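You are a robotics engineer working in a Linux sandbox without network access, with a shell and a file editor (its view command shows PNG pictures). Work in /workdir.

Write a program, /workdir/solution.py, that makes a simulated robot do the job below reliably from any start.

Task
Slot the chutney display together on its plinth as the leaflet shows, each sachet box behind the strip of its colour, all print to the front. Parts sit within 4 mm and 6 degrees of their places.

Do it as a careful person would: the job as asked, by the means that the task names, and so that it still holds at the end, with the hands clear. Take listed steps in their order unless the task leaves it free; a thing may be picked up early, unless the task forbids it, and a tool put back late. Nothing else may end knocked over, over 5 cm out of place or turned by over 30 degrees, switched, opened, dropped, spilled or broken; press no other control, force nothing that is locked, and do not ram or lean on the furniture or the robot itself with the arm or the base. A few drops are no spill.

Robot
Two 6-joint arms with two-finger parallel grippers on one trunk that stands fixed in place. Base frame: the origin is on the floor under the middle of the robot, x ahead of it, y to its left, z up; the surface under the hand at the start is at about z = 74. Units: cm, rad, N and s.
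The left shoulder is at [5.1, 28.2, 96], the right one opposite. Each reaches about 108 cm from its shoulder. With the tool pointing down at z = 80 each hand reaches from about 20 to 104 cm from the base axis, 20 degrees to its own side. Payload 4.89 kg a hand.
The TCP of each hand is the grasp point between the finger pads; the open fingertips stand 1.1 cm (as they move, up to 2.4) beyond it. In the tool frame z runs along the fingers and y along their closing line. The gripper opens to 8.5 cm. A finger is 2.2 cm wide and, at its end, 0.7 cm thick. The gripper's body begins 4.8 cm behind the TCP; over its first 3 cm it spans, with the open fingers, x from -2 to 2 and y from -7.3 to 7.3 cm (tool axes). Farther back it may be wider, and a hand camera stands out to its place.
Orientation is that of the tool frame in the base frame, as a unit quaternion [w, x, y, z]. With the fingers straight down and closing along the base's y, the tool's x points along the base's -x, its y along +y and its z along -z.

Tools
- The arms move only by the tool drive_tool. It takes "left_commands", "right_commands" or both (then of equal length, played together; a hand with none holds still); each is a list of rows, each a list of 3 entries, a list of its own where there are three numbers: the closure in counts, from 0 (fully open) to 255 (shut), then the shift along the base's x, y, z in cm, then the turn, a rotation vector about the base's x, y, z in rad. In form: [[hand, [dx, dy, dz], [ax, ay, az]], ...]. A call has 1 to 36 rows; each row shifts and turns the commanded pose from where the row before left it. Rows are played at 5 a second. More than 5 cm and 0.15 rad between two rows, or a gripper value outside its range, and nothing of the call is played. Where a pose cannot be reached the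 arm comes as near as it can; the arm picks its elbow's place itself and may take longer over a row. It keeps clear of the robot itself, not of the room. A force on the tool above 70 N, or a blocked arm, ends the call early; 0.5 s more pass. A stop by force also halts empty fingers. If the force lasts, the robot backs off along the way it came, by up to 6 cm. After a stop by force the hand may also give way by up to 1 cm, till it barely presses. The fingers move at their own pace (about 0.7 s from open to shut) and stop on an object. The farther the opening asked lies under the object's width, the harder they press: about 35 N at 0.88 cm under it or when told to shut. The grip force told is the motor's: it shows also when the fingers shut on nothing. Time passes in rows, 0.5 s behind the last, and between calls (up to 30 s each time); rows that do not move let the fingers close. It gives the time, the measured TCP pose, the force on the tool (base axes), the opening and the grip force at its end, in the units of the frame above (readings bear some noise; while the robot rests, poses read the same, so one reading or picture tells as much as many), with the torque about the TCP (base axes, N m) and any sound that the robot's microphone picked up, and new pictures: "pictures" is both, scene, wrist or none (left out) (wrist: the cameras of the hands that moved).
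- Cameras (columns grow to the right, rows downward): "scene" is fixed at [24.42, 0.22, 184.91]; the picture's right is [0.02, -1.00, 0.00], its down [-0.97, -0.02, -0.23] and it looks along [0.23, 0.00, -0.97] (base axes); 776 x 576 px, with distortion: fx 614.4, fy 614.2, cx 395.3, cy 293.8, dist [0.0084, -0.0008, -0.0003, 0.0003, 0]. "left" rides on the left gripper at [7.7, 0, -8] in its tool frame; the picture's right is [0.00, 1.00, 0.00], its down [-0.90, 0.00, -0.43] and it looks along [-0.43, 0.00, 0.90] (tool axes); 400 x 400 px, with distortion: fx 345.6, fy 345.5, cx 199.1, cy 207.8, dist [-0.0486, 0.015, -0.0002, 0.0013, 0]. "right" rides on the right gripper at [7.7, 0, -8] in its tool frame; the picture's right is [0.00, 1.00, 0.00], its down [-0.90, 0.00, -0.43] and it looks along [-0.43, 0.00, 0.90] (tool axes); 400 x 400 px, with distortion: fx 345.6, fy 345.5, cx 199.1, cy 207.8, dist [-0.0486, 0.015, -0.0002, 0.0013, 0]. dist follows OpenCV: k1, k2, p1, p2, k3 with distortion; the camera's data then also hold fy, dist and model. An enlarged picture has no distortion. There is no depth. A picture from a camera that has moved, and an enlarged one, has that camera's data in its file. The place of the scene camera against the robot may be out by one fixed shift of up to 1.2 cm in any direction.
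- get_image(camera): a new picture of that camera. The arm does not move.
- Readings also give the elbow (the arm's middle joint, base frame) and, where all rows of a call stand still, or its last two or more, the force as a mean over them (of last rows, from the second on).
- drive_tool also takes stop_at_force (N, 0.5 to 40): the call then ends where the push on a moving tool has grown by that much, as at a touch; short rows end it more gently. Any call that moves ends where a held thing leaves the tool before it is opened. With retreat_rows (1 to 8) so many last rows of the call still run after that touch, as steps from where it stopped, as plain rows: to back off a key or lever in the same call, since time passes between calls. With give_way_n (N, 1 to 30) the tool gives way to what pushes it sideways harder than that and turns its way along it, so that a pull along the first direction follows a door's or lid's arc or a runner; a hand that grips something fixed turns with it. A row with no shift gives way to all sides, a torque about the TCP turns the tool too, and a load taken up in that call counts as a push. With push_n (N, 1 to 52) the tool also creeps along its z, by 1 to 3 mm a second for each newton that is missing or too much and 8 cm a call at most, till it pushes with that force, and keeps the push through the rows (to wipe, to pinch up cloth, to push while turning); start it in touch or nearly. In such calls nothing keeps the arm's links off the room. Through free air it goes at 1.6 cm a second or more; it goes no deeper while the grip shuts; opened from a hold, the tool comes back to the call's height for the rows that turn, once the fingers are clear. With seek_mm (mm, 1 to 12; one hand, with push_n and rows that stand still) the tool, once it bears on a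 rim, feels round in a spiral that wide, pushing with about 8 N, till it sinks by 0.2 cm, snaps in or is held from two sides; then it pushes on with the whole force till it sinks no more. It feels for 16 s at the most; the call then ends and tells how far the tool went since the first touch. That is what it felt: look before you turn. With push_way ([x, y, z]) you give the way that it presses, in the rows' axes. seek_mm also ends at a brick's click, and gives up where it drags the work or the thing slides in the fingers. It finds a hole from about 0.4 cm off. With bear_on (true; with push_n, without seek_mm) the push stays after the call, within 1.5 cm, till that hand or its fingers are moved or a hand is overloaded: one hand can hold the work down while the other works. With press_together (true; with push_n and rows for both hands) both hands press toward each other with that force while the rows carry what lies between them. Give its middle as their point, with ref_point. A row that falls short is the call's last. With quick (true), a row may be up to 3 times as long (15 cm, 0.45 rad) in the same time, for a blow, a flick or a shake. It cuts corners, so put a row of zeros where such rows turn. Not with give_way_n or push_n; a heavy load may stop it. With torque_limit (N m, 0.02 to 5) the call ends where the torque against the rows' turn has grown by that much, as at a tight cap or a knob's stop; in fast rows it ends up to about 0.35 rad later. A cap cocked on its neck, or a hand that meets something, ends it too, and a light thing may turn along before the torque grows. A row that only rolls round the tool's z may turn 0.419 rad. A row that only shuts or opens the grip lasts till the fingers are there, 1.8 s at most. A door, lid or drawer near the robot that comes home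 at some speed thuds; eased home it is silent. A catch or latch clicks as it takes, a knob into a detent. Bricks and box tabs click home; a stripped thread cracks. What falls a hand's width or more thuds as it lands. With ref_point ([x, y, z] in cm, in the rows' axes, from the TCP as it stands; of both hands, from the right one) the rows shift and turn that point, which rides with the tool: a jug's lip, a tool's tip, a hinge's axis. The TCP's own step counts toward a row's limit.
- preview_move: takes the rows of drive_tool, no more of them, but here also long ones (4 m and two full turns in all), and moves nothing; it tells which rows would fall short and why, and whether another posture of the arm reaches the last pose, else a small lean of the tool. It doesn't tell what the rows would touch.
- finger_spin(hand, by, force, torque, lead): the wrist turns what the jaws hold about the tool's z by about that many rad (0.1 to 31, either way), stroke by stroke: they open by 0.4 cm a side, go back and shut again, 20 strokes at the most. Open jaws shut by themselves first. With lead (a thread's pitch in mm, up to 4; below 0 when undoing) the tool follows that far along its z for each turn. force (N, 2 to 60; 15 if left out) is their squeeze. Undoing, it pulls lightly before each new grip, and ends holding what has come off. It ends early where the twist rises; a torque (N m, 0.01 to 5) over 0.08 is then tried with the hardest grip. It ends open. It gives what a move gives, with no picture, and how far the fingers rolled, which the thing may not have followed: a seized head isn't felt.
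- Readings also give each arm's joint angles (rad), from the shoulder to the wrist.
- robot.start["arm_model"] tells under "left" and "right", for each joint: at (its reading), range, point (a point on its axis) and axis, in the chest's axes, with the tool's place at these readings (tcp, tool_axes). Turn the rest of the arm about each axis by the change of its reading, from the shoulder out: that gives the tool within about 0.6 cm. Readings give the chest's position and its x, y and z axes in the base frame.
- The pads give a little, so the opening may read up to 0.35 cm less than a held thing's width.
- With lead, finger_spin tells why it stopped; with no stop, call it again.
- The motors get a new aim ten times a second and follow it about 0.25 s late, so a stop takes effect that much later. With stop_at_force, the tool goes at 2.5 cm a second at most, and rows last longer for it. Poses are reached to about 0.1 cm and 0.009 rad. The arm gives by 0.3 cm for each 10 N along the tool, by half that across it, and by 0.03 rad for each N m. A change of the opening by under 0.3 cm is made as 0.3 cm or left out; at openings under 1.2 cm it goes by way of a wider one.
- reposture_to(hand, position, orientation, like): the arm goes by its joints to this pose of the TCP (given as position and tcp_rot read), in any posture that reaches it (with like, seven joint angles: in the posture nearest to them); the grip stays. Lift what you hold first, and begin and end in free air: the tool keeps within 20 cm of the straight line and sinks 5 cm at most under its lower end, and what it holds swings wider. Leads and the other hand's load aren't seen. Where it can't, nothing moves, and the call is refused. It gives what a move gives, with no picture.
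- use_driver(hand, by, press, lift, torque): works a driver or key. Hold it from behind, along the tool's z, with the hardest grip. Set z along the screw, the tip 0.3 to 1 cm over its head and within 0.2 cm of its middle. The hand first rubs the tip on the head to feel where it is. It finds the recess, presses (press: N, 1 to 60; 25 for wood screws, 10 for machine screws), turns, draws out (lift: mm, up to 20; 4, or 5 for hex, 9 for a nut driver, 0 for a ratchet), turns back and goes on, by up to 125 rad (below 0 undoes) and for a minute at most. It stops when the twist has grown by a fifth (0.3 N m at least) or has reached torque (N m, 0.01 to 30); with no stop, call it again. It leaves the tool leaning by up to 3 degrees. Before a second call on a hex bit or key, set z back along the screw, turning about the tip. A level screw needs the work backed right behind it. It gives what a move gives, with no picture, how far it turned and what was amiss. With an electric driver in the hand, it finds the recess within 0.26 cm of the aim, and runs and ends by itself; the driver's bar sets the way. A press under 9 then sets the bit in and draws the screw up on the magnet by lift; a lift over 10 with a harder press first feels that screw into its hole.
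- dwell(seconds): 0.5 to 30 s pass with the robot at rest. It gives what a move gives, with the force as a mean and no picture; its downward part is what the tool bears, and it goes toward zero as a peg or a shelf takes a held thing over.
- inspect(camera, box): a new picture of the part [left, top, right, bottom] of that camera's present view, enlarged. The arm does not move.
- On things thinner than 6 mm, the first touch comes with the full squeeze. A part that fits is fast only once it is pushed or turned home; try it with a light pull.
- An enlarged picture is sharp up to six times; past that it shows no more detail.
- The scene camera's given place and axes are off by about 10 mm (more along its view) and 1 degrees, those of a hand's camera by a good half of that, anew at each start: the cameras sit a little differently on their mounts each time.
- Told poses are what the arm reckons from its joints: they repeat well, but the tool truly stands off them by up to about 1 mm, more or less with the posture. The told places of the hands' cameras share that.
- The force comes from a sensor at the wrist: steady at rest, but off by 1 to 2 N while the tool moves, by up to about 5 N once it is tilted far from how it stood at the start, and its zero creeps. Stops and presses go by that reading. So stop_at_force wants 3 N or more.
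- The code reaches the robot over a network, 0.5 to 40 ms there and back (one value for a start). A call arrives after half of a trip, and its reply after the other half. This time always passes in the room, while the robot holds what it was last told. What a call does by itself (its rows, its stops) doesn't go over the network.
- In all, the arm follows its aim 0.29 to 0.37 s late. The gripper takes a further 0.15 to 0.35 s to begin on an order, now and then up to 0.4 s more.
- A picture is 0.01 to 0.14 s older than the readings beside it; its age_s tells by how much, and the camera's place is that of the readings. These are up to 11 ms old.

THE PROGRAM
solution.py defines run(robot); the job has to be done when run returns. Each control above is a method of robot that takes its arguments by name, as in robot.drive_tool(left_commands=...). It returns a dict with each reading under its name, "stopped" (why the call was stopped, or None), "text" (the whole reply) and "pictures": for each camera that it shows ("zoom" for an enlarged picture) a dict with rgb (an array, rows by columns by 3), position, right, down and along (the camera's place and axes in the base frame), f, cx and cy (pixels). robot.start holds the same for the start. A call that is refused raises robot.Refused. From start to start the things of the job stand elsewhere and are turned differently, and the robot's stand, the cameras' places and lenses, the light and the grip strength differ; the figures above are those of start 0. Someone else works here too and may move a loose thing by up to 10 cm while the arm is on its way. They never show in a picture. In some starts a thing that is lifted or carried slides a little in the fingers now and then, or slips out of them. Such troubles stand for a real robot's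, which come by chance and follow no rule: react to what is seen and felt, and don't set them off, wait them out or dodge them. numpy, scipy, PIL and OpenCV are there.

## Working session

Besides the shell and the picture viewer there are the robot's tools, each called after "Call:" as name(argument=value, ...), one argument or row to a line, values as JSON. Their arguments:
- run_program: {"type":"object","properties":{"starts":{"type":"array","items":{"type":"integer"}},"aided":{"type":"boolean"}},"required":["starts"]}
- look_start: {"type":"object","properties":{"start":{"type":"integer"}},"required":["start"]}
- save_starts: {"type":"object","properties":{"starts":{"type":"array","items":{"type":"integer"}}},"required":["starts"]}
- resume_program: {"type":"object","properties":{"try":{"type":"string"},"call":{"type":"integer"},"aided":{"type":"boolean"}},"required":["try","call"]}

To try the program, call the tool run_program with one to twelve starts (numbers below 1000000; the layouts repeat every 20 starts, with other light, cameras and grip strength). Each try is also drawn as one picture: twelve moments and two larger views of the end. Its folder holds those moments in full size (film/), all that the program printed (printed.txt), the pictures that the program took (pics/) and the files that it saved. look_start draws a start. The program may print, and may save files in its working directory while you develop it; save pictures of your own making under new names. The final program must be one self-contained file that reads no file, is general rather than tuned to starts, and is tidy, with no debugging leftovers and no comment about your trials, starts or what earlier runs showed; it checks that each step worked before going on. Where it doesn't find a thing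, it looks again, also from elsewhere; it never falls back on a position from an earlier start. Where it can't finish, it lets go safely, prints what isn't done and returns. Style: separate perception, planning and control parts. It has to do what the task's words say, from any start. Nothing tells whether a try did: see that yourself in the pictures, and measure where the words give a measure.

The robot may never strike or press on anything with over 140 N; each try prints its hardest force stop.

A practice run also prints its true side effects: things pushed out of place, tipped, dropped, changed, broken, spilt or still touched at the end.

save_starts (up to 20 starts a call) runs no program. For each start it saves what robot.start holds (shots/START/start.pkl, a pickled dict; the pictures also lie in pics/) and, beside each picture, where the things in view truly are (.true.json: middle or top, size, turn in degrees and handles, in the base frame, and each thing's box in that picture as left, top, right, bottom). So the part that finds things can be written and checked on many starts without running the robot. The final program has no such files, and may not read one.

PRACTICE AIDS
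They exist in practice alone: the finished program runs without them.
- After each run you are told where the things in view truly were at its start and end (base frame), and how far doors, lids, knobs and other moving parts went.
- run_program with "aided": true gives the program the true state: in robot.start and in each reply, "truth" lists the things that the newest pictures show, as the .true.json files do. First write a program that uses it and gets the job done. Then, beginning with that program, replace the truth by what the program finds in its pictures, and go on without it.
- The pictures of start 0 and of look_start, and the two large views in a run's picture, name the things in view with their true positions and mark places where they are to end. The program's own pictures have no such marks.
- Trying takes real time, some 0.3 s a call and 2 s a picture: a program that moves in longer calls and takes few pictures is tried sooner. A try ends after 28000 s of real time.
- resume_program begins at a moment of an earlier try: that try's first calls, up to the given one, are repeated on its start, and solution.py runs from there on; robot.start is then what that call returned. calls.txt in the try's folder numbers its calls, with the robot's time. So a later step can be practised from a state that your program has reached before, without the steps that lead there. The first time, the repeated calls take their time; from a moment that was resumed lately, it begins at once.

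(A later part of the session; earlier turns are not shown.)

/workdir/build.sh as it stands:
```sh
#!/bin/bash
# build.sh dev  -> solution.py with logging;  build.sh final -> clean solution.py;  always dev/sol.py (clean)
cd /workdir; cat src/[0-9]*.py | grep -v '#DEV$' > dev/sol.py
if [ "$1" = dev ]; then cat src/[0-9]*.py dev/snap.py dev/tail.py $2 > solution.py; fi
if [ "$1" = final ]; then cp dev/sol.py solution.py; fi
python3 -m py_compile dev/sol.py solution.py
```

```bash
cd /workdir && sed -n 316,556p src/60_job.py
```

```text
                self.relocate(stray, spot)
            if stray.views or len(searched) == ATTEMPTS:
                break
        miss = difference(self.place_of(stray.part), stray.body.pose)
        if stray.views and np.linalg.norm(miss[:3]) < 1 and np.linalg.norm(miss[3:]) < 0.12:
            watcher, other = self.arms_for(stray.body.centre)
            self.watch(watcher, stray.part)
            views, stray.views = stray.views, []
            if not self.accept(other, stray):
                stray.views = views

    def follow_plinth(self):
        """Finds the display again after it has been moved."""
        for view in self.survey_views():
            if follow_display(view, self.display):
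                return
        raise Setback("the plinth was not found again")

    # ---- Picking up ----

    def choose(self, part):
        """The loose body to use for this part."""
        if not any(map(part.looks_like, self.loose + [stray.body for stray in self.strays])):
            self.survey(part)
        if not self.loose_like(part):
            raise Setback("it was not found")
        return min(self.loose_like(part), key=lambda body: body.centre[0])

    def reaches(self, arm, body, grasp):
        """Whether the arm can follow the grasp's way, with some reach to spare."""
        way = [body.pose @ T for T in grasp.way]
        return arm.can_reach(self.path_to(arm, body.pose @ grasp.ready) + way + [backed(way[-1], -1.5)])

    def grasp_for(self, arm, part, body):
        """The best grasp of a stored body that the arm can reach."""
        obstacles = [other for other in self.scene if other is not body]
        for grasp in plan_grasps(part.kind, body, self.place_of(part), obstacles, arm.side):
            if self.reaches(arm, body, grasp):
                return grasp
        raise OutOfReach("no grasp of it has room and is in reach")

    def close_in(self, arm, body, grasp):
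        """Brings the open fingers from just before the body to where they grip it."""
        log("grasp", show(body), "opening %.1f" % grasp.opening, "width %.1f" % grasp.width, grasp.tips, grasp.final, len(grasp.way), np.degrees(tool_angles(body.pose @ grasp.way[0])))  #DEV
        arm.set_opening(grasp.opening)
        arm.go([body.pose @ grasp.ready])
        if not arm.move([body.pose @ T for T in grasp.way], APPROACH, guard=6):
            raise Setback("the fingers touched something on their way in")

    def lift(self, arm, unloaded):
        """Lifts what has just been gripped clear of its holder. unloaded is the force from before the grip."""
        arm.check_load()
        gripped, axis = arm.aim, arm.load.origin[:3, 2]
        free = arm.move([shifted(gripped, 3 * (axis if axis[2] > 0.99 else UP))], APPROACH, guard=12)
        log("lifted", free, arm.force - unloaded, arm.width)  #DEV
        mishap(self, arm, "lifted")  #DEV
        arm.check_load()
        if not free or (unloaded - arm.force)[2] > HEAVIEST_PART:
            arm.move([gripped], CREEP, guard=12)
            self.let_go(arm)
            raise Setback("it did not come free")

    def pick(self, arm, part, body):
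        """Takes a part out of its holder."""
        wide = self.inspect(arm, part, body)
        grasp = self.grasp_for(arm, part, body)
        arm.set_opening(grasp.opening)
        self.travel(arm, [body.pose @ grasp.ready])
        wide.chain[0].loosen(OTHER_VIEW_PLAY)
        if body not in refit([wide, self.look(arm)], self.near(body), self.scene, (6, 4, 3, 2)):
            raise self.mislaid(part, body)
        grasp = self.grasp_for(arm, part, body)
        self.close_in(arm, body, grasp)
        unloaded = arm.force
        arm.grip(part, grasp, upright(*body.pose[:3, 3], yaw_of(body.pose)))
        self.loose.remove(body)
        self.lift(arm, unloaded)

    def rescue_plan(self, stray, body):
        """An arm and the best grasp in its reach for a stray part that lies like the body, or None."""
        grasps = plan_rescues(stray.part.kind, body, self.place_of(stray.part), self.site(stray.body), self.tried)
        for grasp in itertools.islice(grasps, 12):
            for arm in self.arms_for(body.centre):
                if self.reaches(arm, body, grasp):
                    return arm, grasp
        return None

    def shove_plan(self, stray):
        """An arm and a shove that takes a stray part to where it can be gripped or, failing that, into the open."""
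        site = self.site(stray.body)
        shoves = plan_shoves(stray.body, site)
        useful = (shove for shove in shoves if self.rescue_plan(stray, shove.moved))
        others = sorted(shoves, key=lambda shove: 3 * shove.on_top - site.openness(shove.moved))
        for shove in itertools.chain(useful, others if self.setbacks > 1 else ()):
            for arm in self.arms_for(shove.moved.centre):
                if arm.can_reach(self.path_to(arm, shove.start) + [shifted(shove.start, shove.shift)]):
                    return arm, shove
        self.tried.clear()
        raise Setback("it lies where it cannot be gripped")

    def shove(self, stray):
        """Slides a stray part that cannot be gripped where it lies."""
        arm, shove = self.shove_plan(stray)
        log("shove", shove.shift, shove.on_top, shove.start[:3, 3], bool(self.rescue_plan(stray, shove.moved)))  #DEV
        arm.set_opening(0)
        self.descend(arm, raised(shove.start, 1))
        stray.body, stray.views = shove.moved, []
        if shove.on_top:
            arm.move([raised(shove.start, -1)], CREEP, guard=3)
            arm.rub(shove.shift, DRAG_FORCE)
        else:
            arm.move([shove.start], CREEP, guard=3)
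            arm.move([shifted(arm.aim, shove.shift)], APPROACH, guard=8)
            log("pushed", arm.pose[:3, 3] - shove.start[:3, 3], arm.force)  #DEV
            arm.move([shifted(arm.aim, -unit(shove.shift))], APPROACH, guard=8)
        arm.move([raised(arm.aim, 6)], APPROACH, guard=12)

    def rescue(self, part, stray):
        """Takes up a stray part. Returns the arm that then holds it from above."""
        for _ in range(SHOVES):
            for arm in (self.left, self.right):
                self.park(arm)
            plan = self.rescue_plan(stray, stray.body)
            if plan:
                break
            self.shove(stray)
            self.seek(stray)
            if not stray.views:
                raise Setback("it was not found again")
        else:
            raise Setback("it could not be slid to where it can be gripped")
        (arm, grasp), body = plan, stray.body
        self.tried.append((grasp, body.pose))
        arm.set_opening(grasp.opening)
        self.descend(arm, body.pose @ grasp.ready)
        for view in stray.views:
            view.chain[0].loosen(OTHER_VIEW_PLAY)
        near = self.look(arm)
        fit(stray.views + [near], [body], self.site(body).obstacles, (6, 4, 3, 2))
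        matches = [Matches(near, body, self.scene, 2)]; dump("rescue", [near], matches); log("   support %.2f/%d" % support(matches, body, view=near), truth_error(self, body))  #DEV
        if coverage(near, body, self.scene, body.shape.coat) < 0.5:
            raise Setback("it was no longer where it had been seen")
        self.close_in(arm, body, grasp)
        unloaded = arm.force
        arm.grip(part, grasp, stray.home)
        self.strays.remove(stray)
        self.lift(arm, unloaded)
        while not fit_to_set(arm.load.grasp, self.place_of(part)):
            arm = self.hand_over(arm)
        return arm

    def meeting(self, giver, taker):
        """The grasp by which the one hand takes the other's load, and the load's pose for that."""
        load = giver.load
        kind, tool = load.part.kind, inverse(load.in_hand)
        plans = plan_handovers(kind, load.grasp, tool, self.place_of(load.part), giver.side)
        for (grasp, T), spot in itertools.product(plans[:8], HANDOVER_SPOTS):
            goal = shifted(T, (*spot, self.floor + 1 - min(apply(T, kind.shape.corners)[:, 2].min(), -6)))
            if (giver.can_reach(up_and_over(giver.aim, goal @ tool))
                    and taker.can_reach([backed(goal @ grasp.ready, 6), goal @ grasp.grip])):
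                return grasp, goal
        raise Setback("it could not be passed to the other hand")

    def hand_over(self, giver):
        """Passes the load to the other hand. Returns that arm."""
        load, taker = giver.load, self.other(giver)
        self.park(taker)
        grasp, goal = self.meeting(giver, taker)
        log("handover", grasp.tips, goal[:3, 3], np.degrees(tool_angles(goal @ grasp.grip)), np.degrees(tool_angles(goal @ inverse(load.in_hand))))  #DEV
        self.carry(giver, goal)
        taker.set_opening(grasp.opening)
        taker.go([backed(goal @ grasp.ready, distance) for distance in (12, 6)])
        giver.check_load()
        own, other = self.look(giver), self.look(taker)
        follow_slide([other, own], load.body, self.scene)
        seen = Body(load.body.shape, load.body.colour, Joint(load.body.pose, HANDOVER_PLAY))
        matches = fit([other], [seen], self.scene, (10, 7, 5, 3, 2))
        dump("handover", [own, other], matches + [Matches(own, load.body, [], 2)]); log("   slide", pose6(load.body.chain[1].T), "seen", pose6(inverse(load.body.pose) @ seen.pose), "%.2f/%d" % support(matches, seen), truth_error(self, seen))  #DEV
        way = [seen.pose @ grasp.ready, seen.pose @ grasp.grip]
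        if support(matches, seen)[0] > 0.5 and taker.move(way, APPROACH, guard=6):
            taker.grip(load.part, grasp, load.home)
            if taker.holding:
                giver.release(farther=12)
                self.park(giver)
                taker.check_load()
                return taker
            taker.release()
        taker.go([backed(taker.aim, 10)])
        self.park(taker)
        raise Setback("the other hand did not get hold of it")

    # ---- Carrying and putting back ----

    def carry(self, arm, goal):
        """Brings the arm's load to this pose, no higher than it takes to clear everything on the way."""
        load = arm.load
        tool, shape = goal @ inverse(load.in_hand), load.body.shape
        ground = np.vstack([self.plinth.corners, load.body.corners, apply(goal, shape.corners)])
        points = np.vstack([apply(load.in_hand, shape.points), hand_points(load.grasp.width)])
        far = np.linalg.norm((tool - arm.aim)[:2, 3]) > 2 or np.linalg.norm(difference(arm.aim, tool)[3:]) > 0.15
        path = up_and_over(arm.aim, tool)[:2]
        if far:
            path = Relief(self.table, ground, self.scene, self.all_located).route(arm.aim, tool, points)
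        log("carry", load.part.name, np.round([apply(T, points)[:, 2].min() - self.table for T in path]).astype(int))  #DEV
        mishap(self, arm, "carry", path)  #DEV
        arrived = arm.move(path, CARRY)
        arm.check_load()
        if not arrived:
            raise OutOfReach("it could not be carried there")
        arm.move([tool], APPROACH, guard=6)
        arm.check_load()

    def let_go(self, arm):
        """Opens the hand. Till its load has been seen again, it counts as a stray, which is returned."""
        load = arm.load
        body = Body(load.part.kind.shape, load.part.colour, Joint(arm.pose @ load.in_hand))
        self.strays.append(Stray(load.part, body, load.home))
        arm.release()
        return self.strays[-1]

    def check_hold(self, arm):
        """Has the other arm look whether the load has slid in the fingers by more than its camera may be out."""
        watcher, body = self.other(arm), arm.load.body
        joint, before, expected = body.chain[1], body.chain[1].T, body.pose
        watcher.set_opening(FULLY_OPEN)
        with contextlib.suppress(OutOfReach):
            self.travel(watcher, watching_poses(watcher.side, arm.load.part, expected, -np.pi / 2, self.floor))
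            views = [self.look(watcher), self.look(arm)]
            follow_slide(views, body, self.scene)
            dump("hold", views, [Matches(v, body, self.scene, 2) for v in views]); log("   hold", pose6(joint.T), truth_error(self, body))  #DEV
        if same_spot(body.shape, expected, body.pose, 0.4):
            joint.T = before

    def put_down(self, arm, spots):
        """Sets the load into its holder at the first of these poses near by that takes it."""
        load, kind = arm.load, arm.load.part.kind
        for spot, aside in itertools.product(spots, (0, 0.15, -0.15)):
            hover, *way = (spot @ pose((0, aside, 0)) @ stage for stage in way_home(kind))
            tool = hover @ inverse(load.in_hand)
            arm.move(route(arm.aim, tool, tool[2, 3] + MOST_SLIDE), APPROACH, guard=20)
            arm.check_load()
```

```bash
cd /workdir && cat src/50_control.py
```

```text
# ======================================================================================
# Control
# ======================================================================================

TRAVEL, CARRY, APPROACH, CREEP = 4.5, 3.0, 0.5, 0.25  # cm a row
COUNTS_PER_CM = 255 / FULLY_OPEN
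MOST_ROWS = 36
FORCE_ERROR = 3.0  # of the wrist's sensor, in N for each rad that the tool is tilted


class Setback(Exception):
    """A step did not work out."""


class OutOfReach(Setback):
    """An arm cannot get to where a step needs it."""


@dataclass
class Load:
    """A part in the hand."""
    part: Part
    body: Body          # rides with the tool
    grasp: Grasp
    origin: np.ndarray  # where it was gripped
    home: np.ndarray    # where it stood in its holder

    @property
    def in_hand(self):
        return chain_pose(self.body.chain[1:])


class Arm:
    """One arm with its gripper and its camera. Both arms share the dict of readings."""

    def __init__(self, robot, readings, name):
        self.robot, self.readings, self.name = robot, readings, name
        self.side = 1 if name == "left" else -1
        self.aim = self.pose
        self.closure = 0
        self.load, self.lost_hold = None, False
        self.mount = Joint(np.eye(4))
        self.tint = None
        self.first_view = View(robot.start["pictures"][name], self.mount)
        self.first_pose = self.pose

    @property
    def pose(self):
        w, x, y, z = self.readings[f"{self.name}_tcp_rot"]
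        return pose(self.readings[f"{self.name}_position"], Rotation.from_quat([x, y, z, w]).as_rotvec())

    @property
    def width(self):
        return self.readings[f"{self.name}_width"]

    @property
    def force(self):
        return np.array(self.readings[f"{self.name}_contact_force"])

    @property
    def holding(self):
        """Whether the fingers press on something as wide as the load."""
        width = self.load.grasp.width
        pressing = self.readings[f"{self.name}_grip_force"] > 2 and not self.lost_hold
        return pressing and 0.4 * width < self.width < width + 0.3

    def check_load(self):
        """Takes the load's body along to where the tool is, and makes sure that it is still held."""
        self.load.body.chain[0].T = self.pose
        if not self.holding:
            raise Setback("it slipped out of the fingers")

    def grip(self, part, grasp, home):
        """Shuts the fingers on a part, which becomes the load."""
        self.set_opening(grasp.width - part.kind.squeeze_across(grasp.width))
        body = held(part, self.pose, inverse(grasp.grip))
        self.load = Load(part, body, grasp, body.pose, home)
        if not self.holding:
            self.wait(2)
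        log("gripped", self.width, self.readings[f"{self.name}_grip_force"], self.force)  #DEV

    def release(self, farther=3.0):
        """Opens the fingers a little and draws them back off the load."""
        load, self.load = self.load, None
        self.set_opening(max(load.grasp.width, self.width) + load.part.kind.slack)
        self.move([backed(self.aim, load.grasp.depth + farther)], APPROACH, guard=8)

    def carrying(self, in_hand, goal):
        """The tool pose that brings a held part's foot to the goal's with no further turn."""
        return shifted(self.aim, (goal - self.pose @ in_hand)[:3, 3])

    def _rows(self, goals, pace, turn):
        rows, last = [], self.aim
        for goal in goals:
            for step in steps_between(last, whole_steps(last, goal), pace, turn):
                rows.append([self.closure, (step - last)[:3, 3].tolist(), turn_of(step @ inverse(last)).tolist()])
                last = step
        return rows, last

    def _still(self, count):
        return [[self.closure, [0, 0, 0], [0, 0, 0]]] * count

    def _play(self, rows, **options):
        for first in range(0, len(rows), MOST_ROWS):
            try:
                reply = self.robot.drive_tool(**{f"{self.name}_commands": rows[first:first + MOST_ROWS]}, **options)
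            except self.robot.Refused as refusal:
                raise Setback(f"a move was refused ({refusal})")
            self.readings.update(reply)
            if reply["stopped"]:
                self.lost_hold |= "left the tool" in reply["stopped"]
                log(self.name, "stopped:", reply["stopped"][:70], reply[f"{self.name}_position"], reply[f"{self.name}_contact_force"], self.width)  #DEV
                return False
        return True

    def can_reach(self, goals):
        rows, _ = self._rows(goals, pace=60, turn=0.8)
        text = rows and self.robot.preview_move(**{f"{self.name}_commands": rows})["text"]  #DEV
        if rows and "short" in text: log("   preview", self.name, goals[-1][:3, 3], np.degrees(tool_angles(goals[-1])), text[:330].replace("\n", " "))  #DEV
        return not rows or "short" not in text  #DEV
        return not rows or "short" not in self.robot.preview_move(**{f"{self.name}_commands": rows})["text"]

    def move(self, goals, pace=TRAVEL, guard=None):
        """Goes through the poses, stopping at a touch of `guard` N. Returns whether it got to the last."""
        rows, last = self._rows(goals, pace, turn=0.12)
        if not rows:
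            return True
        allowance = FORCE_ERROR * np.linalg.norm(tool_angles(self.aim)[1:])
        finished = self._play(rows + self._still(2), **({"stop_at_force": guard + allowance} if guard else {}))
        miss = difference(last, self.pose)
        shift, turn = np.linalg.norm(miss[:3]), np.linalg.norm(miss[3:])
        # The tilt is carried on from the command, so that the drive's rounding of it does not add up.
        sent, reached = tool_angles(last), tool_angles(self.pose)
        if finished and (shift >= 0.6 or turn >= 0.03): log("SHORT", self.name, miss, self.readings["text"][:420].replace("\n", " "))  #DEV
        tilt = sent[1:] if np.linalg.norm((sent - reached)[1:]) < DRIVE_STEP[3] else reached[1:]
        self.aim = tool_pose(self.pose[:3, 3], reached[0], tilt)
        return finished and shift < 0.6 and turn < 0.03

    def feel_in(self, force):
        """Presses down and feels round in a small spiral for the opening."""
        self._play(self._still(2), push_n=force, push_way=[0, 0, -1], seek_mm=3)
        log("feel", self.readings["text"][:self.readings["text"].find("time")][:300].replace("\n", " "), self.pose[:3, 3] - self.aim[:3, 3])  #DEV
        self.aim = shifted(self.aim, (self.pose - self.aim)[:3, 3])

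    def rub(self, shift, force):
        """Moves the tool sideways while it presses along its fingers."""
        rows, _ = self._rows([shifted(self.aim, shift)], APPROACH, turn=0.12)
        self._play(rows + self._still(2), push_n=force)
        self.aim = shifted(self.aim, (self.pose - self.aim)[:3, 3])

    def go(self, goals, pace=TRAVEL):
        """A move through free air, which has to arrive."""
        if not self.move(goals, pace):
            raise Setback(f"the {self.name} arm did not get where it was sent")

    def set_opening(self, opening):
        closure = int(np.clip(round((FULLY_OPEN - opening) * COUNTS_PER_CM), 0, 255))
        if closure != self.closure:
            self.closure, self.lost_hold = closure, False
            self._play(self._still(2))

    def wait(self, seconds):
        self.readings.update(self.robot.dwell(seconds=seconds))

    def outline(self):
        """The gripper as a body that may hide things."""
        return Body(gripper_shape(round(max(self.width, 0), 1)), None, Joint(self.pose))

    def picture(self, points=None):
        """A new picture, enlarged on the points if these fill only a part of it."""
        if points is not None:
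            pixels = self.first_view.project(apply(self.first_pose @ inverse(self.pose), points))
            size = self.first_view.size
            half = max(np.ptp(pixels, axis=0).max() / 2 + 18, 70)
            if half < 0.43 * size.min():
                middle = np.clip((pixels.min(0) + pixels.max(0)) / 2, half, size - half)
                box = [int(value) for value in np.r_[middle - half, middle + half]]
                return truth_note(self.robot.inspect(camera=self.name, box=box))["pictures"]["zoom"]  #DEV
                return self.robot.inspect(camera=self.name, box=box)["pictures"]["zoom"]
        return truth_note(self.robot.get_image(camera=self.name))["pictures"][self.name]  #DEV
        return self.robot.get_image(camera=self.name)["pictures"][self.name]
```

```bash
cd /workdir && sed -n 488,560p runs/060_start41/calls.txt | paste - - - - | cut -c1-170; cat dev/mont.py
```

```text
488 736.5 s preview_move	489 737.7 s drive_tool	490 740.4 s drive_tool	491 742.0 s drive_tool
492 744.4 s drive_tool	493 748.8 s drive_tool	494 751.0 s drive_tool	495 751.0 s inspect
496 751.0 s get_image	497 752.7 s drive_tool	498 754.1 s drive_tool	499 758.5 s drive_tool
500 758.5 s inspect	501 758.5 s get_image	502 760.3 s drive_tool	503 763.1 s drive_tool
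504 763.1 s inspect	505 763.1 s get_image	506 767.7 s drive_tool	507 767.7 s preview_move
508 769.1 s drive_tool	509 771.0 s drive_tool	510 771.0 s preview_move	511 773.4 s drive_tool
512 773.4 s inspect	513 773.5 s preview_move	514 775.3 s drive_tool	515 775.3 s preview_move
516 780.1 s drive_tool	517 780.1 s get_image	518 780.2 s preview_move	519 781.4 s drive_tool
520 782.4 s drive_tool	521 786.0 s drive_tool	522 790.8 s drive_tool	523 792.6 s drive_tool
524 792.6 s preview_move	525 796.7 s drive_tool	526 796.7 s inspect	527 796.7 s preview_move
528 798.5 s drive_tool	529 798.6 s preview_move	530 803.4 s drive_tool	531 803.4 s get_image
532 803.5 s preview_move	533 804.7 s drive_tool	534 805.7 s drive_tool	535 809.3 s drive_tool
536 814.1 s drive_tool	537 815.7 s drive_tool	538 815.8 s preview_move	539 819.6 s drive_tool
540 819.6 s inspect	541 819.6 s preview_move	542 821.5 s drive_tool	543 821.5 s preview_move
544 826.1 s drive_tool	545 826.1 s get_image	546 826.1 s preview_move	547 827.4 s drive_tool
548 828.4 s drive_tool	549 832.0 s drive_tool	550 836.8 s drive_tool	551 838.6 s drive_tool
552 838.6 s preview_move	553 842.6 s drive_tool	554 842.6 s inspect	555 842.7 s preview_move
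556 844.5 s drive_tool	557 844.5 s preview_move	558 849.1 s drive_tool	559 849.1 s get_image
560 849.2 s preview_move			
import sys,cv2,numpy as np
def mont(files,out,cols=3,size=None):
    ims=[cv2.imread(f) if isinstance(f,str) else f for f in files]
    if size: ims=[cv2.resize(i,(size,int(size*i.shape[0]/i.shape[1])),interpolation=cv2.INTER_AREA if size<i.shape[1] else cv2.INTER_CUBIC) for i in ims]
    H=max(i.shape[0] for i in ims); W=max(i.shape[1] for i in ims)
    rows=(len(ims)+cols-1)//cols
    M=np.zeros((rows*H,cols*W,3),np.uint8)
    for k,i in enumerate(ims):
        y,x=k//cols*H,k%cols*W; M[y:y+i.shape[0],x:x+i.shape[1]]=i
        if isinstance(files[k],str): cv2.putText(M,files[k].split('/')[-1][:-4],(x+3,y+12),0,0.45,(0,255,255),1)
    cv2.imwrite(out,M)
if __name__=='__main__':
    mont(sys.argv[4:],sys.argv[1],int(sys.argv[2]),int(sys.argv[3]))
```

```bash
cd /workdir && P=runs/060_start41/pics; python3 dev/mont.py /tmp/a.png 3 420 $P/529_zoom.png $P/534_left.png $P/560_zoom.png $P/565_left.png $P/691_zoom.png $P/696_left.png; cat dev/tail.py | head -120; cat dev/lg.sh dev/sm.sh
```

```text
# ---- dev only ----
import pickle, time, traceback
np.set_printoptions(precision=2, suppress=True, linewidth=200)
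_LOG = []; _N = [0]; _JOB = [None]
def log(*a):
    t = _JOB[0].left.readings.get('time', 0) if _JOB[0] else 0
    with open('log.txt', 'a') as f: print('%5.0f' % t, *a, file=f)
def pose6(T):
    d = difference(np.eye(4), T); return '[%5.2f %5.2f %5.2f | %5.2f %5.2f %5.2f]' % (*d[:3], *np.degrees(d[3:]))
def show(b):
    return '%s %s yaw %.1f tilt %.1f' % (b.colour, b.centre, np.degrees(yaw_of(b.pose)), np.degrees(np.arccos(min(1, b.pose[2, 2]))))
def dump(name, views, matches):
    ims = []
    for view in views:
        im = np.clip(view.image * min(2.0, 120 / view.image.mean()), 0, 255).astype(np.uint8)[:, :, ::-1]
        s = 1.6; im = cv2.resize(im, None, fx=s, fy=s, interpolation=cv2.INTER_CUBIC)
        for m in matches:
            if m.view is view and m.count:
                for p, o in zip(view.project(apply(m.body.pose, m.local)), m.found & (abs(m.misfit()) < 1.2)):
                    cv2.circle(im, tuple(np.round(((p + 0.5) * s - 0.5) * 4).astype(int).tolist()), 4, (255, 255, 0) if o else (255, 0, 255), -1, cv2.LINE_AA, 2)
        ims.append(im)
    _N[0] += 1; cv2.imwrite('d%03d.jpg' % _N[0], np.hstack(ims)); log('   dump', _N[0], name)
_TRUTH = {}
def truth_note(reply):
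    t = reply.get('truth')
    if t:
        L = t.get('things', t) if isinstance(t, dict) else t
        for th in L:
            if isinstance(th, dict) and 'centre' in th: _TRUTH.setdefault(reply.get('time', 0), []).append(th)
        for k in sorted(_TRUTH)[:-2]: del _TRUTH[k]
    return reply
def truth_error(job, body):
    L = [t for k in _TRUTH for t in _TRUTH[k]]
    if not L: return ''
    out = []
    for b in (body, job.plinth):
        t = min(L, key=lambda t: np.linalg.norm(np.array(t['centre']) - b.centre) + np.abs(np.array(t['size']) - (b.shape.upper - b.shape.lower)).sum())
        out.append((b.centre - t['centre'], (np.degrees(yaw_of(b.pose)) - t['yaw'] + 90) % 180 - 90, t.get('tilt')))
    R = job.plinth.pose[:3, :3].T
    return 'ERR rel %s yaw %.1f tilt %s plinth %s' % (R @ (out[0][0] - out[1][0]), out[0][1] - out[1][1], out[0][2], out[1][0])
class _Counter:
    def __init__(self, robot, n=0): self._r, self.n, self.start, self.Refused = robot, n, robot.start, robot.Refused
    def __getattr__(self, k):
        f = getattr(self._r, k)
        def call(**a):
            self.n += 1; return f(**a)
        return call
def checkpoint(job, tag):
    n = job.left.robot.n; freeze(job, 'c%04d.pkl' % n); log('   checkpoint', n, tag)
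def keep(name, *things):
    freeze(things, 'm%03d.pkl' % (_N[0] + 1))
def trouble(job, part, setback):
    if 'slipped' not in str(setback): print('%.0f' % job.left.readings['time'], part.name, setback)
    log('   at', [(a.name, a.pose[:3, 3], a.width) for a in (job.left, job.right)])
    checkpoint(job, 'setback')
_MISHAPS = []   # (part name, stage, height share, across share)
def mishap(job, arm, stage, path=None):
    for m in _MISHAPS:
        if arm.load and m[0] == arm.load.part.name and m[1] == stage:
            _MISHAPS.remove(m)
            if m[2] == 'slide':
                g = np.array(arm.load.grasp.tips); j = arm.load.body.chain[2]
                j.T = j.T @ pose(g + (m[3][0], 0, m[3][1]), (0, m[3][2], 0)) @ pose(-g); log('SLID', m); return
            if path:
                steps = [T for A, B in zip([arm.aim] + path, path) for T in steps_between(A, B, 3.0, 0.12)]
                goals = steps[:max(1, min(m[2], len(steps)))]
                arm.move(goals, CARRY)
            arm.set_opening(arm.load.grasp.width + 0.9); arm.lost_hold = True; arm.wait(0.5)
            log('MISHAP', m, arm.pose[:3, 3]); arm.check_load()
_init = Job.__init__
def _init2(self, robot):
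    _init(self, robot); _JOB[0] = self
Job.__init__ = _init2
_run = run
def run(robot):
    try: experiment(robot) if 'experiment' in globals() else _run(_Counter(robot))
    except SystemExit: pass
    except Exception: print(traceback.format_exc()[-900:])
def resumed(robot, run, n):
    job = thaw('/workdir/runs/%s/c%04d.pkl' % (run, n), _Counter(robot, n)); _JOB[0] = job
    for k, v in dict(stand=None, strays=[], homes={}, setbacks=0, tried=[]).items(): job.__dict__.setdefault(k, v)
    if 'back' not in job.__dict__: job.sides = (job.extent[0][1] - 3, job.extent[1][1] + 3); job.back = max(job.plinth.centre[0] + 27, job.extent[1][0] + 10)
    job.__dict__.setdefault('front', job.plinth.centre[0] - 16)
    job.left.readings.update({k: v for k, v in robot.start.items() if k != 'text'})
    for arm in (job.left, job.right):
        if np.linalg.norm(difference(arm.aim, arm.pose)) > 0.3: print('DIVERGED', arm.name); arm.aim = arm.pose
    return job
#!/bin/bash
# lg.sh run [from_time] [to_time]: compact log
grep -v "dump\|   tilt\|search\|checkpoint" /workdir/runs/$1/log.txt | awk -v a=${2:-0} -v b=${3:-99999} '$1>=a && $1<=b' | sed "s/['\"]//g; s/  */ /g" | cut -c1-${W:-200}
#!/bin/bash
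# sm.sh run: only the notable lines
for r in "$@"; do for d in /workdir/runs/$r*; do echo "== $(basename $d): placed $(grep -c PLACED $d/log.txt), end $(tail -1 $d/log.txt | cut -c1-5)"; grep "stopped\|SETB\|hypoth\|NOTE" $d/log.txt | sed "s/['\"]//g; s/  */ /g; s/stopped in row//; s/the force on the tool//" | cut -c1-${W:-130} | head -${N:-14}; done; done
```

View /tmp/a.png

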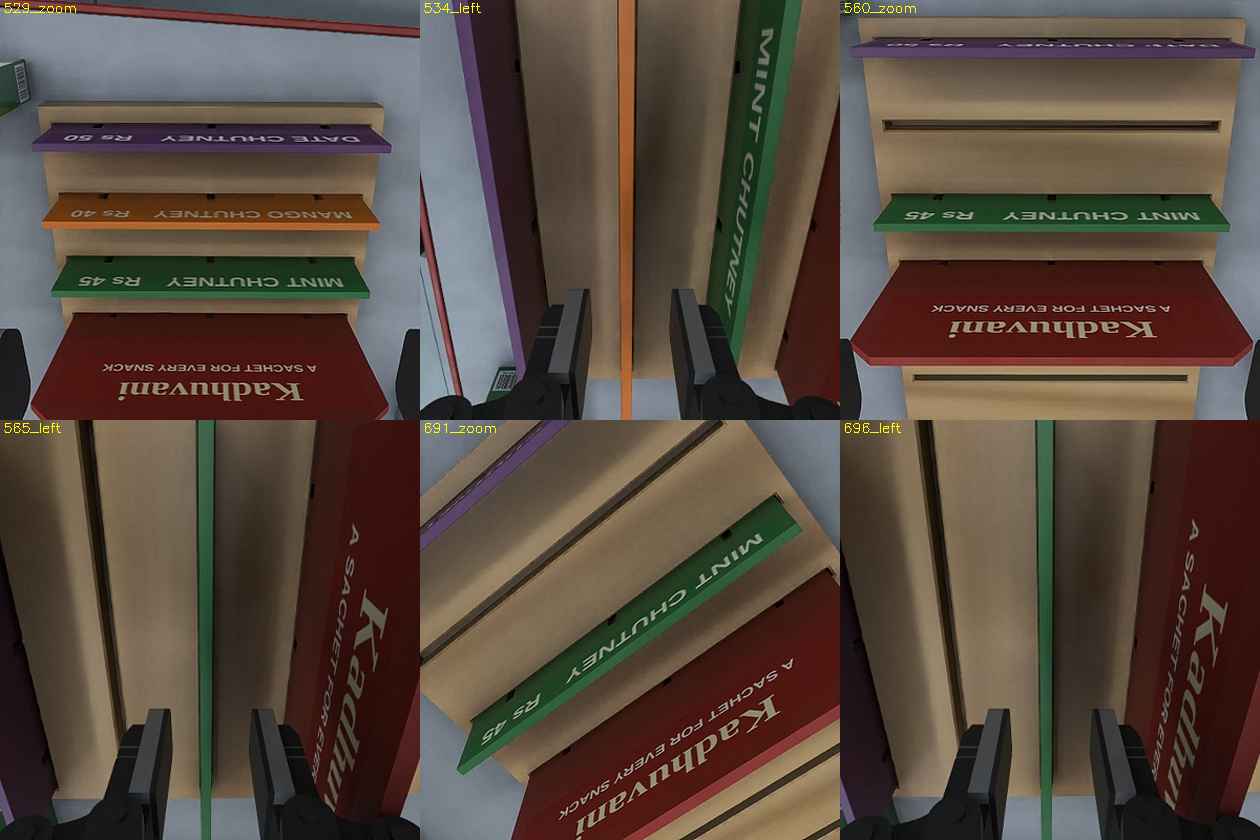

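```bash
cd /workdir && cp solution.py /workdir/dev/final_v1.py && grep -n -A14 "^def crowds" src/*.py && ./build.sh dev
```

```text
src/45_grasps.py:157:def crowds(board, strip):
src/45_grasps.py-158-    """Whether a taller board leaves the hand no room to take the strip."""
src/45_grasps.py-159-    grasp = next(grasps_from_above(STRIPS))
src/45_grasps.py-160-    return min(gaps(strip.pose @ grasp.grip, grasp.opening, [board])) < 0.3
src/45_grasps.py-161-
src/45_grasps.py-162-
src/45_grasps.py-163-class Site:
src/45_grasps.py-164-    """The room in which a hand works: over the table and among known bodies.
src/45_grasps.py-165-
src/45_grasps.py-166-    Other things may stand beyond its sides (the least and the greatest y). The table may end before its front,
src/45_grasps.py-167-    and a wall may stand beyond its back.
src/45_grasps.py-168-    """
src/45_grasps.py-169-
src/45_grasps.py-170-    def __init__(self, table, sides, front, back, obstacles):
src/45_grasps.py-171-        self.table, self.sides, self.front, self.back, self.obstacles = table, sides, front, back, obstacles
```

Call:
run_program(
  starts=[41],
)

```text
start 41: the program ran to its end; ended at 776 s after 556 calls; force stops 0; side effects: none; picture: runs/061_start41/film.png
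truly, at the start (base frame, cm): display plinth middle [58.7, -7.1, 75.2], turned -89.0 degrees; stepped rib middle [61.6, 29.6, 84.0], turned -85.0 degrees; stepped rib middle [66.6, 30.0, 84.0], turned -85.0 degrees; stepped rib middle [71.6, 30.4, 84.0], turned -85.0 degrees; display tread middle [42.5, -34.8, 75.6], turned -86.0 degrees; orange front strip middle [46.7, 28.2, 77.6], turned -85.0 degrees; mango sachet box middle [66.6, -31.5, 76.8], turned -97.0 degrees; display tread middle [50.8, -34.2, 75.6], turned -86.0 degrees; green front strip middle [51.7, 28.7, 77.6], turned -85.0 degrees; mint sachet box middle [40.8, 6.9, 76.8], turned -85.0 degrees; display tread middle [59.0, -33.7, 75.6], turned -86.0 degrees; purple front strip middle [41.7, 27.8, 77.6], turned -85.0 degrees; date sachet box middle [72.5, -32.0, 76.8], turned -90.0 degrees; red header board middle [56.7, 29.1, 81.1], turned -85.0 degrees; star flag middle [69.6, -44.5, 85.2], turned -88.0 degrees; tread rest middle [50.8, -34.2, 74.7], turned -86.0 degrees
truly, at the end (base frame, cm): display plinth middle [62.7, -0.4, 75.2], turned -89.0 degrees; stepped rib middle [62.6, 7.1, 83.9], turned 1.0 degrees; stepped rib middle [62.7, -0.4, 83.9], turned 1.0 degrees; stepped rib middle [62.7, -7.9, 83.9], turned 1.0 degrees; display tread middle [56.4, -0.4, 80.6], turned -89.0 degrees; orange front strip middle [53.7, -0.5, 79.8], turned -89.0 degrees; mango sachet box middle [56.4, -0.4, 83.7], turned -89.0 degrees; display tread middle [62.3, -0.3, 85.1], turned -89.0 degrees; green front strip middle [59.7, -0.4, 84.3], turned -89.0 degrees; mint sachet box middle [62.3, -0.4, 88.2], turned -89.0 degrees; display tread middle [68.3, -0.4, 89.6], turned -89.0 degrees; purple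 front strip middle [65.6, -0.4, 88.8], turned -89.0 degrees; date sachet box middle [68.3, -0.3, 92.7], turned -89.0 degrees; red header board middle [71.7, -0.3, 95.9], turned -89.0 degrees; star flag middle [56.7, -12.3, 85.2], turned -90.0 degrees; coriander sauce bottle middle [51.2, -59.2, 84.2], turned -55.0 degrees
661 header it was no longer where it had been seen
The display is built.
```

```bash
cd /workdir && cat dev/rounds.py; python3 - <<'E'
import re
L=[l.split() for l in open('runs/060_start41/calls.txt')]
import os
P=sorted(f for f in os.listdir('runs/060_start41/pics') if f.endswith('png'))
print(len(P), P[:5])
pics=[(int(l[0]),float(l[1]),l[3]) for l in L if l[3] in('get_image','inspect')]
print(len(pics))
Q=[p for p in P if not p.startswith('000')]
print(' '.join('%s@%d'%(q[:-4].replace('_left','L').replace('_right','R').replace('_zoom','Z'),p[1]) for q,p in zip(Q,pics)))
E
```

```text
import sys,glob,os,cv2,numpy as np
# finds runs of >=4 plain pictures with a move between each (a look round a stray part) after the survey
ims=[]
for d in sorted(glob.glob('/workdir/runs/%s_*'%sys.argv[1])):
    C=[l.split() for l in open(d+'/calls.txt')]; C=[(int(c[0]),float(c[1]),c[3]) for c in C if c[3]!='preview_move']
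    s=''.join({'drive_tool':'d','get_image':'g','inspect':'i'}.get(c[2],'o') for c in C)
    pics=sorted(f for f in os.listdir(d+'/pics') if f.endswith('.png')); import re; ev=[]
    for m in re.finditer('(dg){4,}',s):
        t=C[m.start()][1]
        if t>85:
            k=sum(ch in 'gi' for ch in s[:m.start()+6]); ev.append(round(t))
            off=len(pics)-sum(ch in 'gi' for ch in s)
            im=cv2.resize(cv2.imread(d+'/pics/'+pics[off+k-1]),(330,330)); cv2.putText(im,'%s t=%d'%(d.split('_')[-1],t),(4,18),0,.6,(0,255,255),2); ims.append(im)
    print(d.split('/')[-1],'end',C[-1][1],'looks round at',ev)
if ims:
    ims+=[np.zeros_like(ims[0])]*(-len(ims)%5 if len(ims)>5 else 0); cv2.imwrite('/tmp/a.png',np.vstack([np.hstack(ims[i:i+5]) for i in range(0,len(ims),5)]))
153 ['000_left.png', '000_right.png', '000_scene.png', '010_right.png', '013_right.png']
150
010R@7 013R@9 017R@11 020R@15 024R@19 027R@22 031R@25 036L@33 039L@35 043L@39 046L@43 050L@46 053L@49 059R@57 064R@63 069L@72 074R@78 079L@82 083R@86 089Z@92 095L@98 111L@121 114L@124 117L@127 121L@130 124L@133 133L@153 146L@179 149L@182 153L@185 156L@188 159L@191 165Z@202 170L@208 180R@226 181L@226 185R@234 186L@234 190R@239 191L@239 195L@246 199L@249 202L@251 205L@254 208L@257 216L@279 229L@305 232L@308 235L@311 239L@314 242L@316 250L@338 262L@361 265L@364 268L@367 271L@370 275L@373 278L@383 281L@386 284L@389 290Z@398 294R@401 298R@405 302L@408 305L@413 309L@416 312L@419 315L@428 318L@431 321L@433 324L@436 328L@439 335L@461 345R@481 346L@481 350Z@488 351L@488 355Z@492 356L@492 360L@500 363L@502 366L@505 369L@508 372L@511 380L@533 390Z@555 391L@555 395Z@563 396L@563 399Z@568 400L@568 406Z@577 412R@584 420Z@600 421R@600 425Z@605 426R@605 430Z@609 431R@609 438Z@619 443R@626 452Z@641 453R@641 457Z@647 458R@647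 461Z@652 462R@652 469Z@662 474R@669 483Z@684 484R@684 488Z@690 489R@690 492Z@695 493R@695 499Z@703 503R@705 507R@709 512L@713 516R@718 520L@720 524R@724 529Z@729 534L@736 542Z@751 543L@751 548Z@758 549L@758 552Z@763 553L@763 560Z@773 565L@780 575Z@796 580L@803 589Z@819 594L@826 604Z@842 609L@849 618Z@866 623L@874 633Z@891 638L@899 647Z@917 652L@925 662Z@942 667L@950 676Z@966 681L@971 691Z@987 696L@992
```

```bash
cd /workdir && sed -n 1,162p src/45_grasps.py
```

```text
# ---- Grasps ----

SHIFTS = (0, 2.2, -2.2)  # of a grip along the part
SHALLOW_BITE, DEEP_BITE = 1.4, 3.0
REGRASP_COST = 2.0
MOST_OVERSTEP = 18.0
PITCHES = ((0, 0.25, 0), (0, -0.25, 0))  # turns of the hand about the line in which its fingers close
LEANS = ((0.1, 0, 0), (-0.1, 0, 0))      # and about the part's length

# Where a part that lies on its face can be gripped across: points between the pads, closing direction, width.
CROSSWISE = {
    RIBS: ([(-8.6, 0, 2.95)], UP, 5.9),
    STRIPS: ([(x, 0, 3.0) for x in (-9.2, -4.5, 4.5, 9.2)], UP, 6.0),
    BOXES: ([(x, 0, 2.8) for x in (-5, -2.2, 2.2, 5)], UP, 5.6),
    FLAGS: ([(0, 0, z) for z in (7, 9, 11)], np.array([1.0, 0, 0]), 0.8),
}


@dataclass(frozen=True, eq=False)
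class Grasp:
    """A way to take a part. Its poses are the tool's, in the part's frame."""
    way: list         # by which the open fingers come to the part as it lies
    grip: np.ndarray  # once the part is held
    width: float      # of the part between the pads
    opening: float    # of the fingers on their way
    depth: float      # how far the part stands up between them
    cost: float       # how much worse it is than the plainest grasp
    final: bool       # whether the part can be set into its place so

    @property
    def ready(self):
        return backed(self.way[0], self.depth + 2.5)

    @property
    def tips(self):
        return apply(self.grip, finger_reach(self.width) * UP)


def pinch(tips, along, across, width):
    """The tool pose with its fingertips at a point, pointing along one direction and closing across the other."""
    return pose_from_axes(tips - finger_reach(width) * along, np.cross(across, along), across, along)


def grasps_from_above(kind, shifts=(0,), lift=0.0):
    """The usual grasps, with the camera over either end. For tight rows there are narrower ones too."""
    ways = [(kind.width + 2.2, 0, 0)]  # opening, step aside, lean about the part's length
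    if kind is BOXES:
        ways = [(3.9, 0, 0)] + [(3.3, aside, 0) for aside in (0, -0.1, 0.1)]
    elif kind is TREADS:
        ways = [(5.9, 0, 0)] + [(5.4, 0, lean) for lean in (0, 0.1, -0.1)]
    x, y, z = np.add(kind.grip, lift * UP)
    depth = (STEP_HEIGHTS[-1] + BOARD if kind is RIBS else kind.shape.upper[2]) - z
    for rank, (opening, aside, lean) in enumerate(ways):
        for shift, end in itertools.product((0,) if kind is FLAGS else shifts, (1, -1)):
            tips = pose((shift + (x * end if x < 0 else x), y, z), (lean, 0, 0))
            grip = tips @ pinch(np.zeros(3), -UP, (0, -end, 0), kind.width)
            yield Grasp([shifted(grip, (0, aside, 0))], grip, kind.width, opening, depth,
                        0.1 * (rank + abs(shift)), True)


def slanted(kind, grasps, turns):
    """Variants of grasps from above with the hand tipped, for where the arm has no room for the plain ones."""
    part = Body(kind.shape, None)
    for grasp, turn in itertools.product(grasps, turns):
        T = pose(grasp.tips, turn) @ pose(-grasp.tips)
        if min(gaps(T @ grasp.way[0], grasp.opening, [part])) > 0.05:
            yield replace(grasp, way=[T @ grasp.way[0]], grip=T @ grasp.grip, cost=grasp.cost + 0.4)


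def grasps_by_faces(kind):
    """Grasps of a flat part by its two faces, from all round its outline."""
    shape = kind.shape
    size = shape.upper - shape.lower
    normal, width = np.eye(3)[size.argmin()], size.min()
    for angle, offset in itertools.product(np.arange(8) * np.pi / 4, (0, 2.2, -2.2, 4.5, -4.5, 7, -7, 9, -9)):
        along = Rotation.from_rotvec(angle * normal).apply((1, 0, 0))
        beside = np.cross(normal, along)
        line = shape.centre + offset * beside + np.arange(-16, 16, 0.1)[:, None] * along
        line = line[shape.distance(line) < 0.05]
        for bite, side in itertools.product((DEEP_BITE, SHALLOW_BITE) if len(line) else (), (1, -1)):
            tips = line[0] + bite * along
            pad = np.array([tips - a * along + b * beside for a in (0.1, 0.6, 1.1) for b in (-0.9, -0.3, 0.3, 0.9)])
            if np.mean(shape.distance(pad) < 0.05) > 0.7:
                grip = pinch(tips, along, side * normal, width)
                cost = 0.5 + 0.06 * np.linalg.norm(tips - shape.centre) + 0.2 * (DEEP_BITE - bite)
                final = (kind in BOARDS and along[2] < -0.99 and abs(tips[0] - kind.grip[0]) < 6
                         and (kind is not STRIPS or bite == SHALLOW_BITE))
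                for extra in (2.0, 1.1):
                    yield Grasp([grip], grip, width, width + extra, bite, cost + 0.3 * (2.0 - extra), final)


def grasps_by_edges(kind):
    """Grasps across a part's breadth, from over either face."""
    points, across, width = CROSSWISE[kind]
    length = np.cross((0, 1, 0), across)
    leans = (0, 0.15, -0.15, 0.3, -0.3) if kind in (RIBS, STRIPS) else (0,)
    for point, face, side, beyond, lean in itertools.product(points, (1, -1), (1, -1), (1.05, 0.25, 0.1), leans):
        along = np.array([0.0, face, 0.0])
        grip = pose(point, lean * length) @ pinch(beyond * along, along, side * across, width)
        cost = 0.5 + 0.06 * np.linalg.norm(point - kind.shape.centre) + 2 * abs(lean) + 0.1 / (0.1 + beyond)
        yield Grasp([grip], grip, width, width + 1.4, beyond + kind.shape.thickness / 2, cost, False)


def scoops(shape, grasp):
    """Variants of a grasp by the faces for a board that lies too flat for it.

    The fingers come in steeper than the board lies. The lower one raises the near edge till both are in line.
    """
    along, across = grasp.grip[:3, 2], grasp.grip[:3, 1]
    for top, slant in itertools.product((1, -1), np.radians((20, 28, 36))):
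        near = grasp.tips - grasp.depth * along - top * across * BOARD / 2
        far = near + along * ((shape.points - near) @ along).max()
        arc = [pose(far, angle * top * np.cross(across, along)) @ pose(-far) for angle in np.linspace(0, slant, 6)]
        opening = (BOARD + grasp.depth * np.sin(slant)) / np.cos(slant) + 1
        last = arc[-1] @ grasp.grip @ pose((0, top * (opening - BOARD) / 2, 0))
        way = [shifted(last, apply(T, near) - apply(arc[-1], near)) for T in arc]
        yield replace(grasp, way=[way[0] @ pose((0, -0.3 * top, 0))] + way, opening=opening,
                      cost=grasp.cost + 0.5 + 1.5 * slant)


@functools.lru_cache(maxsize=None)
def all_grasps(kind):
    """The grasps of a part that lies any way up. What a tread lies on is not known, so the tips stay above that."""
    grasps = list(grasps_from_above(kind, SHIFTS, -kind.grip[2] if kind is TREADS else 0.0))
    grasps += list(slanted(kind, grasps, PITCHES))
    by_faces = [] if kind is FLAGS else list(grasps_by_faces(kind))
    for grasp in by_faces:
        if kind in BOARDS and grasp.opening > 2 and np.abs(grasp.grip[:3, 2]).max() > 0.99:
            grasps += scoops(kind.shape, grasp)
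    return grasps + by_faces + (list(grasps_by_edges(kind)) if kind in CROSSWISE else [])


def gaps(tool, opening, obstacles):
    """Yields how far the hand is from each obstacle."""
    for body, shape in itertools.product(obstacles, hand_shapes(opening)):
        yield gap(shape, tool, body.shape, body.pose)


def plan_grasps(kind, body, place, obstacles, side):
    """Yields ways for the arm on this side to take a stored body and set it at the place, best first.

    Of those with room enough, the plainest comes first, with the camera away from the other arm.
    """
    plain = list(grasps_from_above(kind))
    for grasps in (plain, slanted(kind, plain, LEANS + PITCHES if kind is TREADS else PITCHES)):
        rated = []
        for grasp in grasps:
            tool, set_down = body.pose @ grasp.way[0], place @ grasp.grip
            room = min(gaps(tool, grasp.opening, obstacles), default=np.inf)
            if room > 0.05 and workable(tool) and workable(set_down):
                rated.append(((-min(room, 0.3), round(grasp.cost, 2), side * set_down[1, 0] < -0.5), grasp))
        yield from (grasp for _, grasp in sorted(rated, key=lambda entry: entry[0]))


def crowds(board, strip):
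    """Whether a taller board leaves the hand no room to take the strip."""
    grasp = next(grasps_from_above(STRIPS))
    return min(gaps(strip.pose @ grasp.grip, grasp.opening, [board])) < 0.3
```

```bash
cd /workdir && P=runs/060_start41/pics; python3 dev/mont.py /tmp/a.png 5 300 $P/089_zoom.png $P/117_left.png $P/133_left.png $P/153_left.png $P/165_zoom.png $P/202_left.png $P/216_left.png $P/235_left.png $P/250_left.png $P/268_left.png $P/281_left.png $P/290_zoom.png $P/305_left.png $P/321_left.png $P/335_left.png $P/366_left.png $P/380_left.png $P/512_left.png $P/520_left.png $P/529_zoom.png
```

```text
(no output)
```

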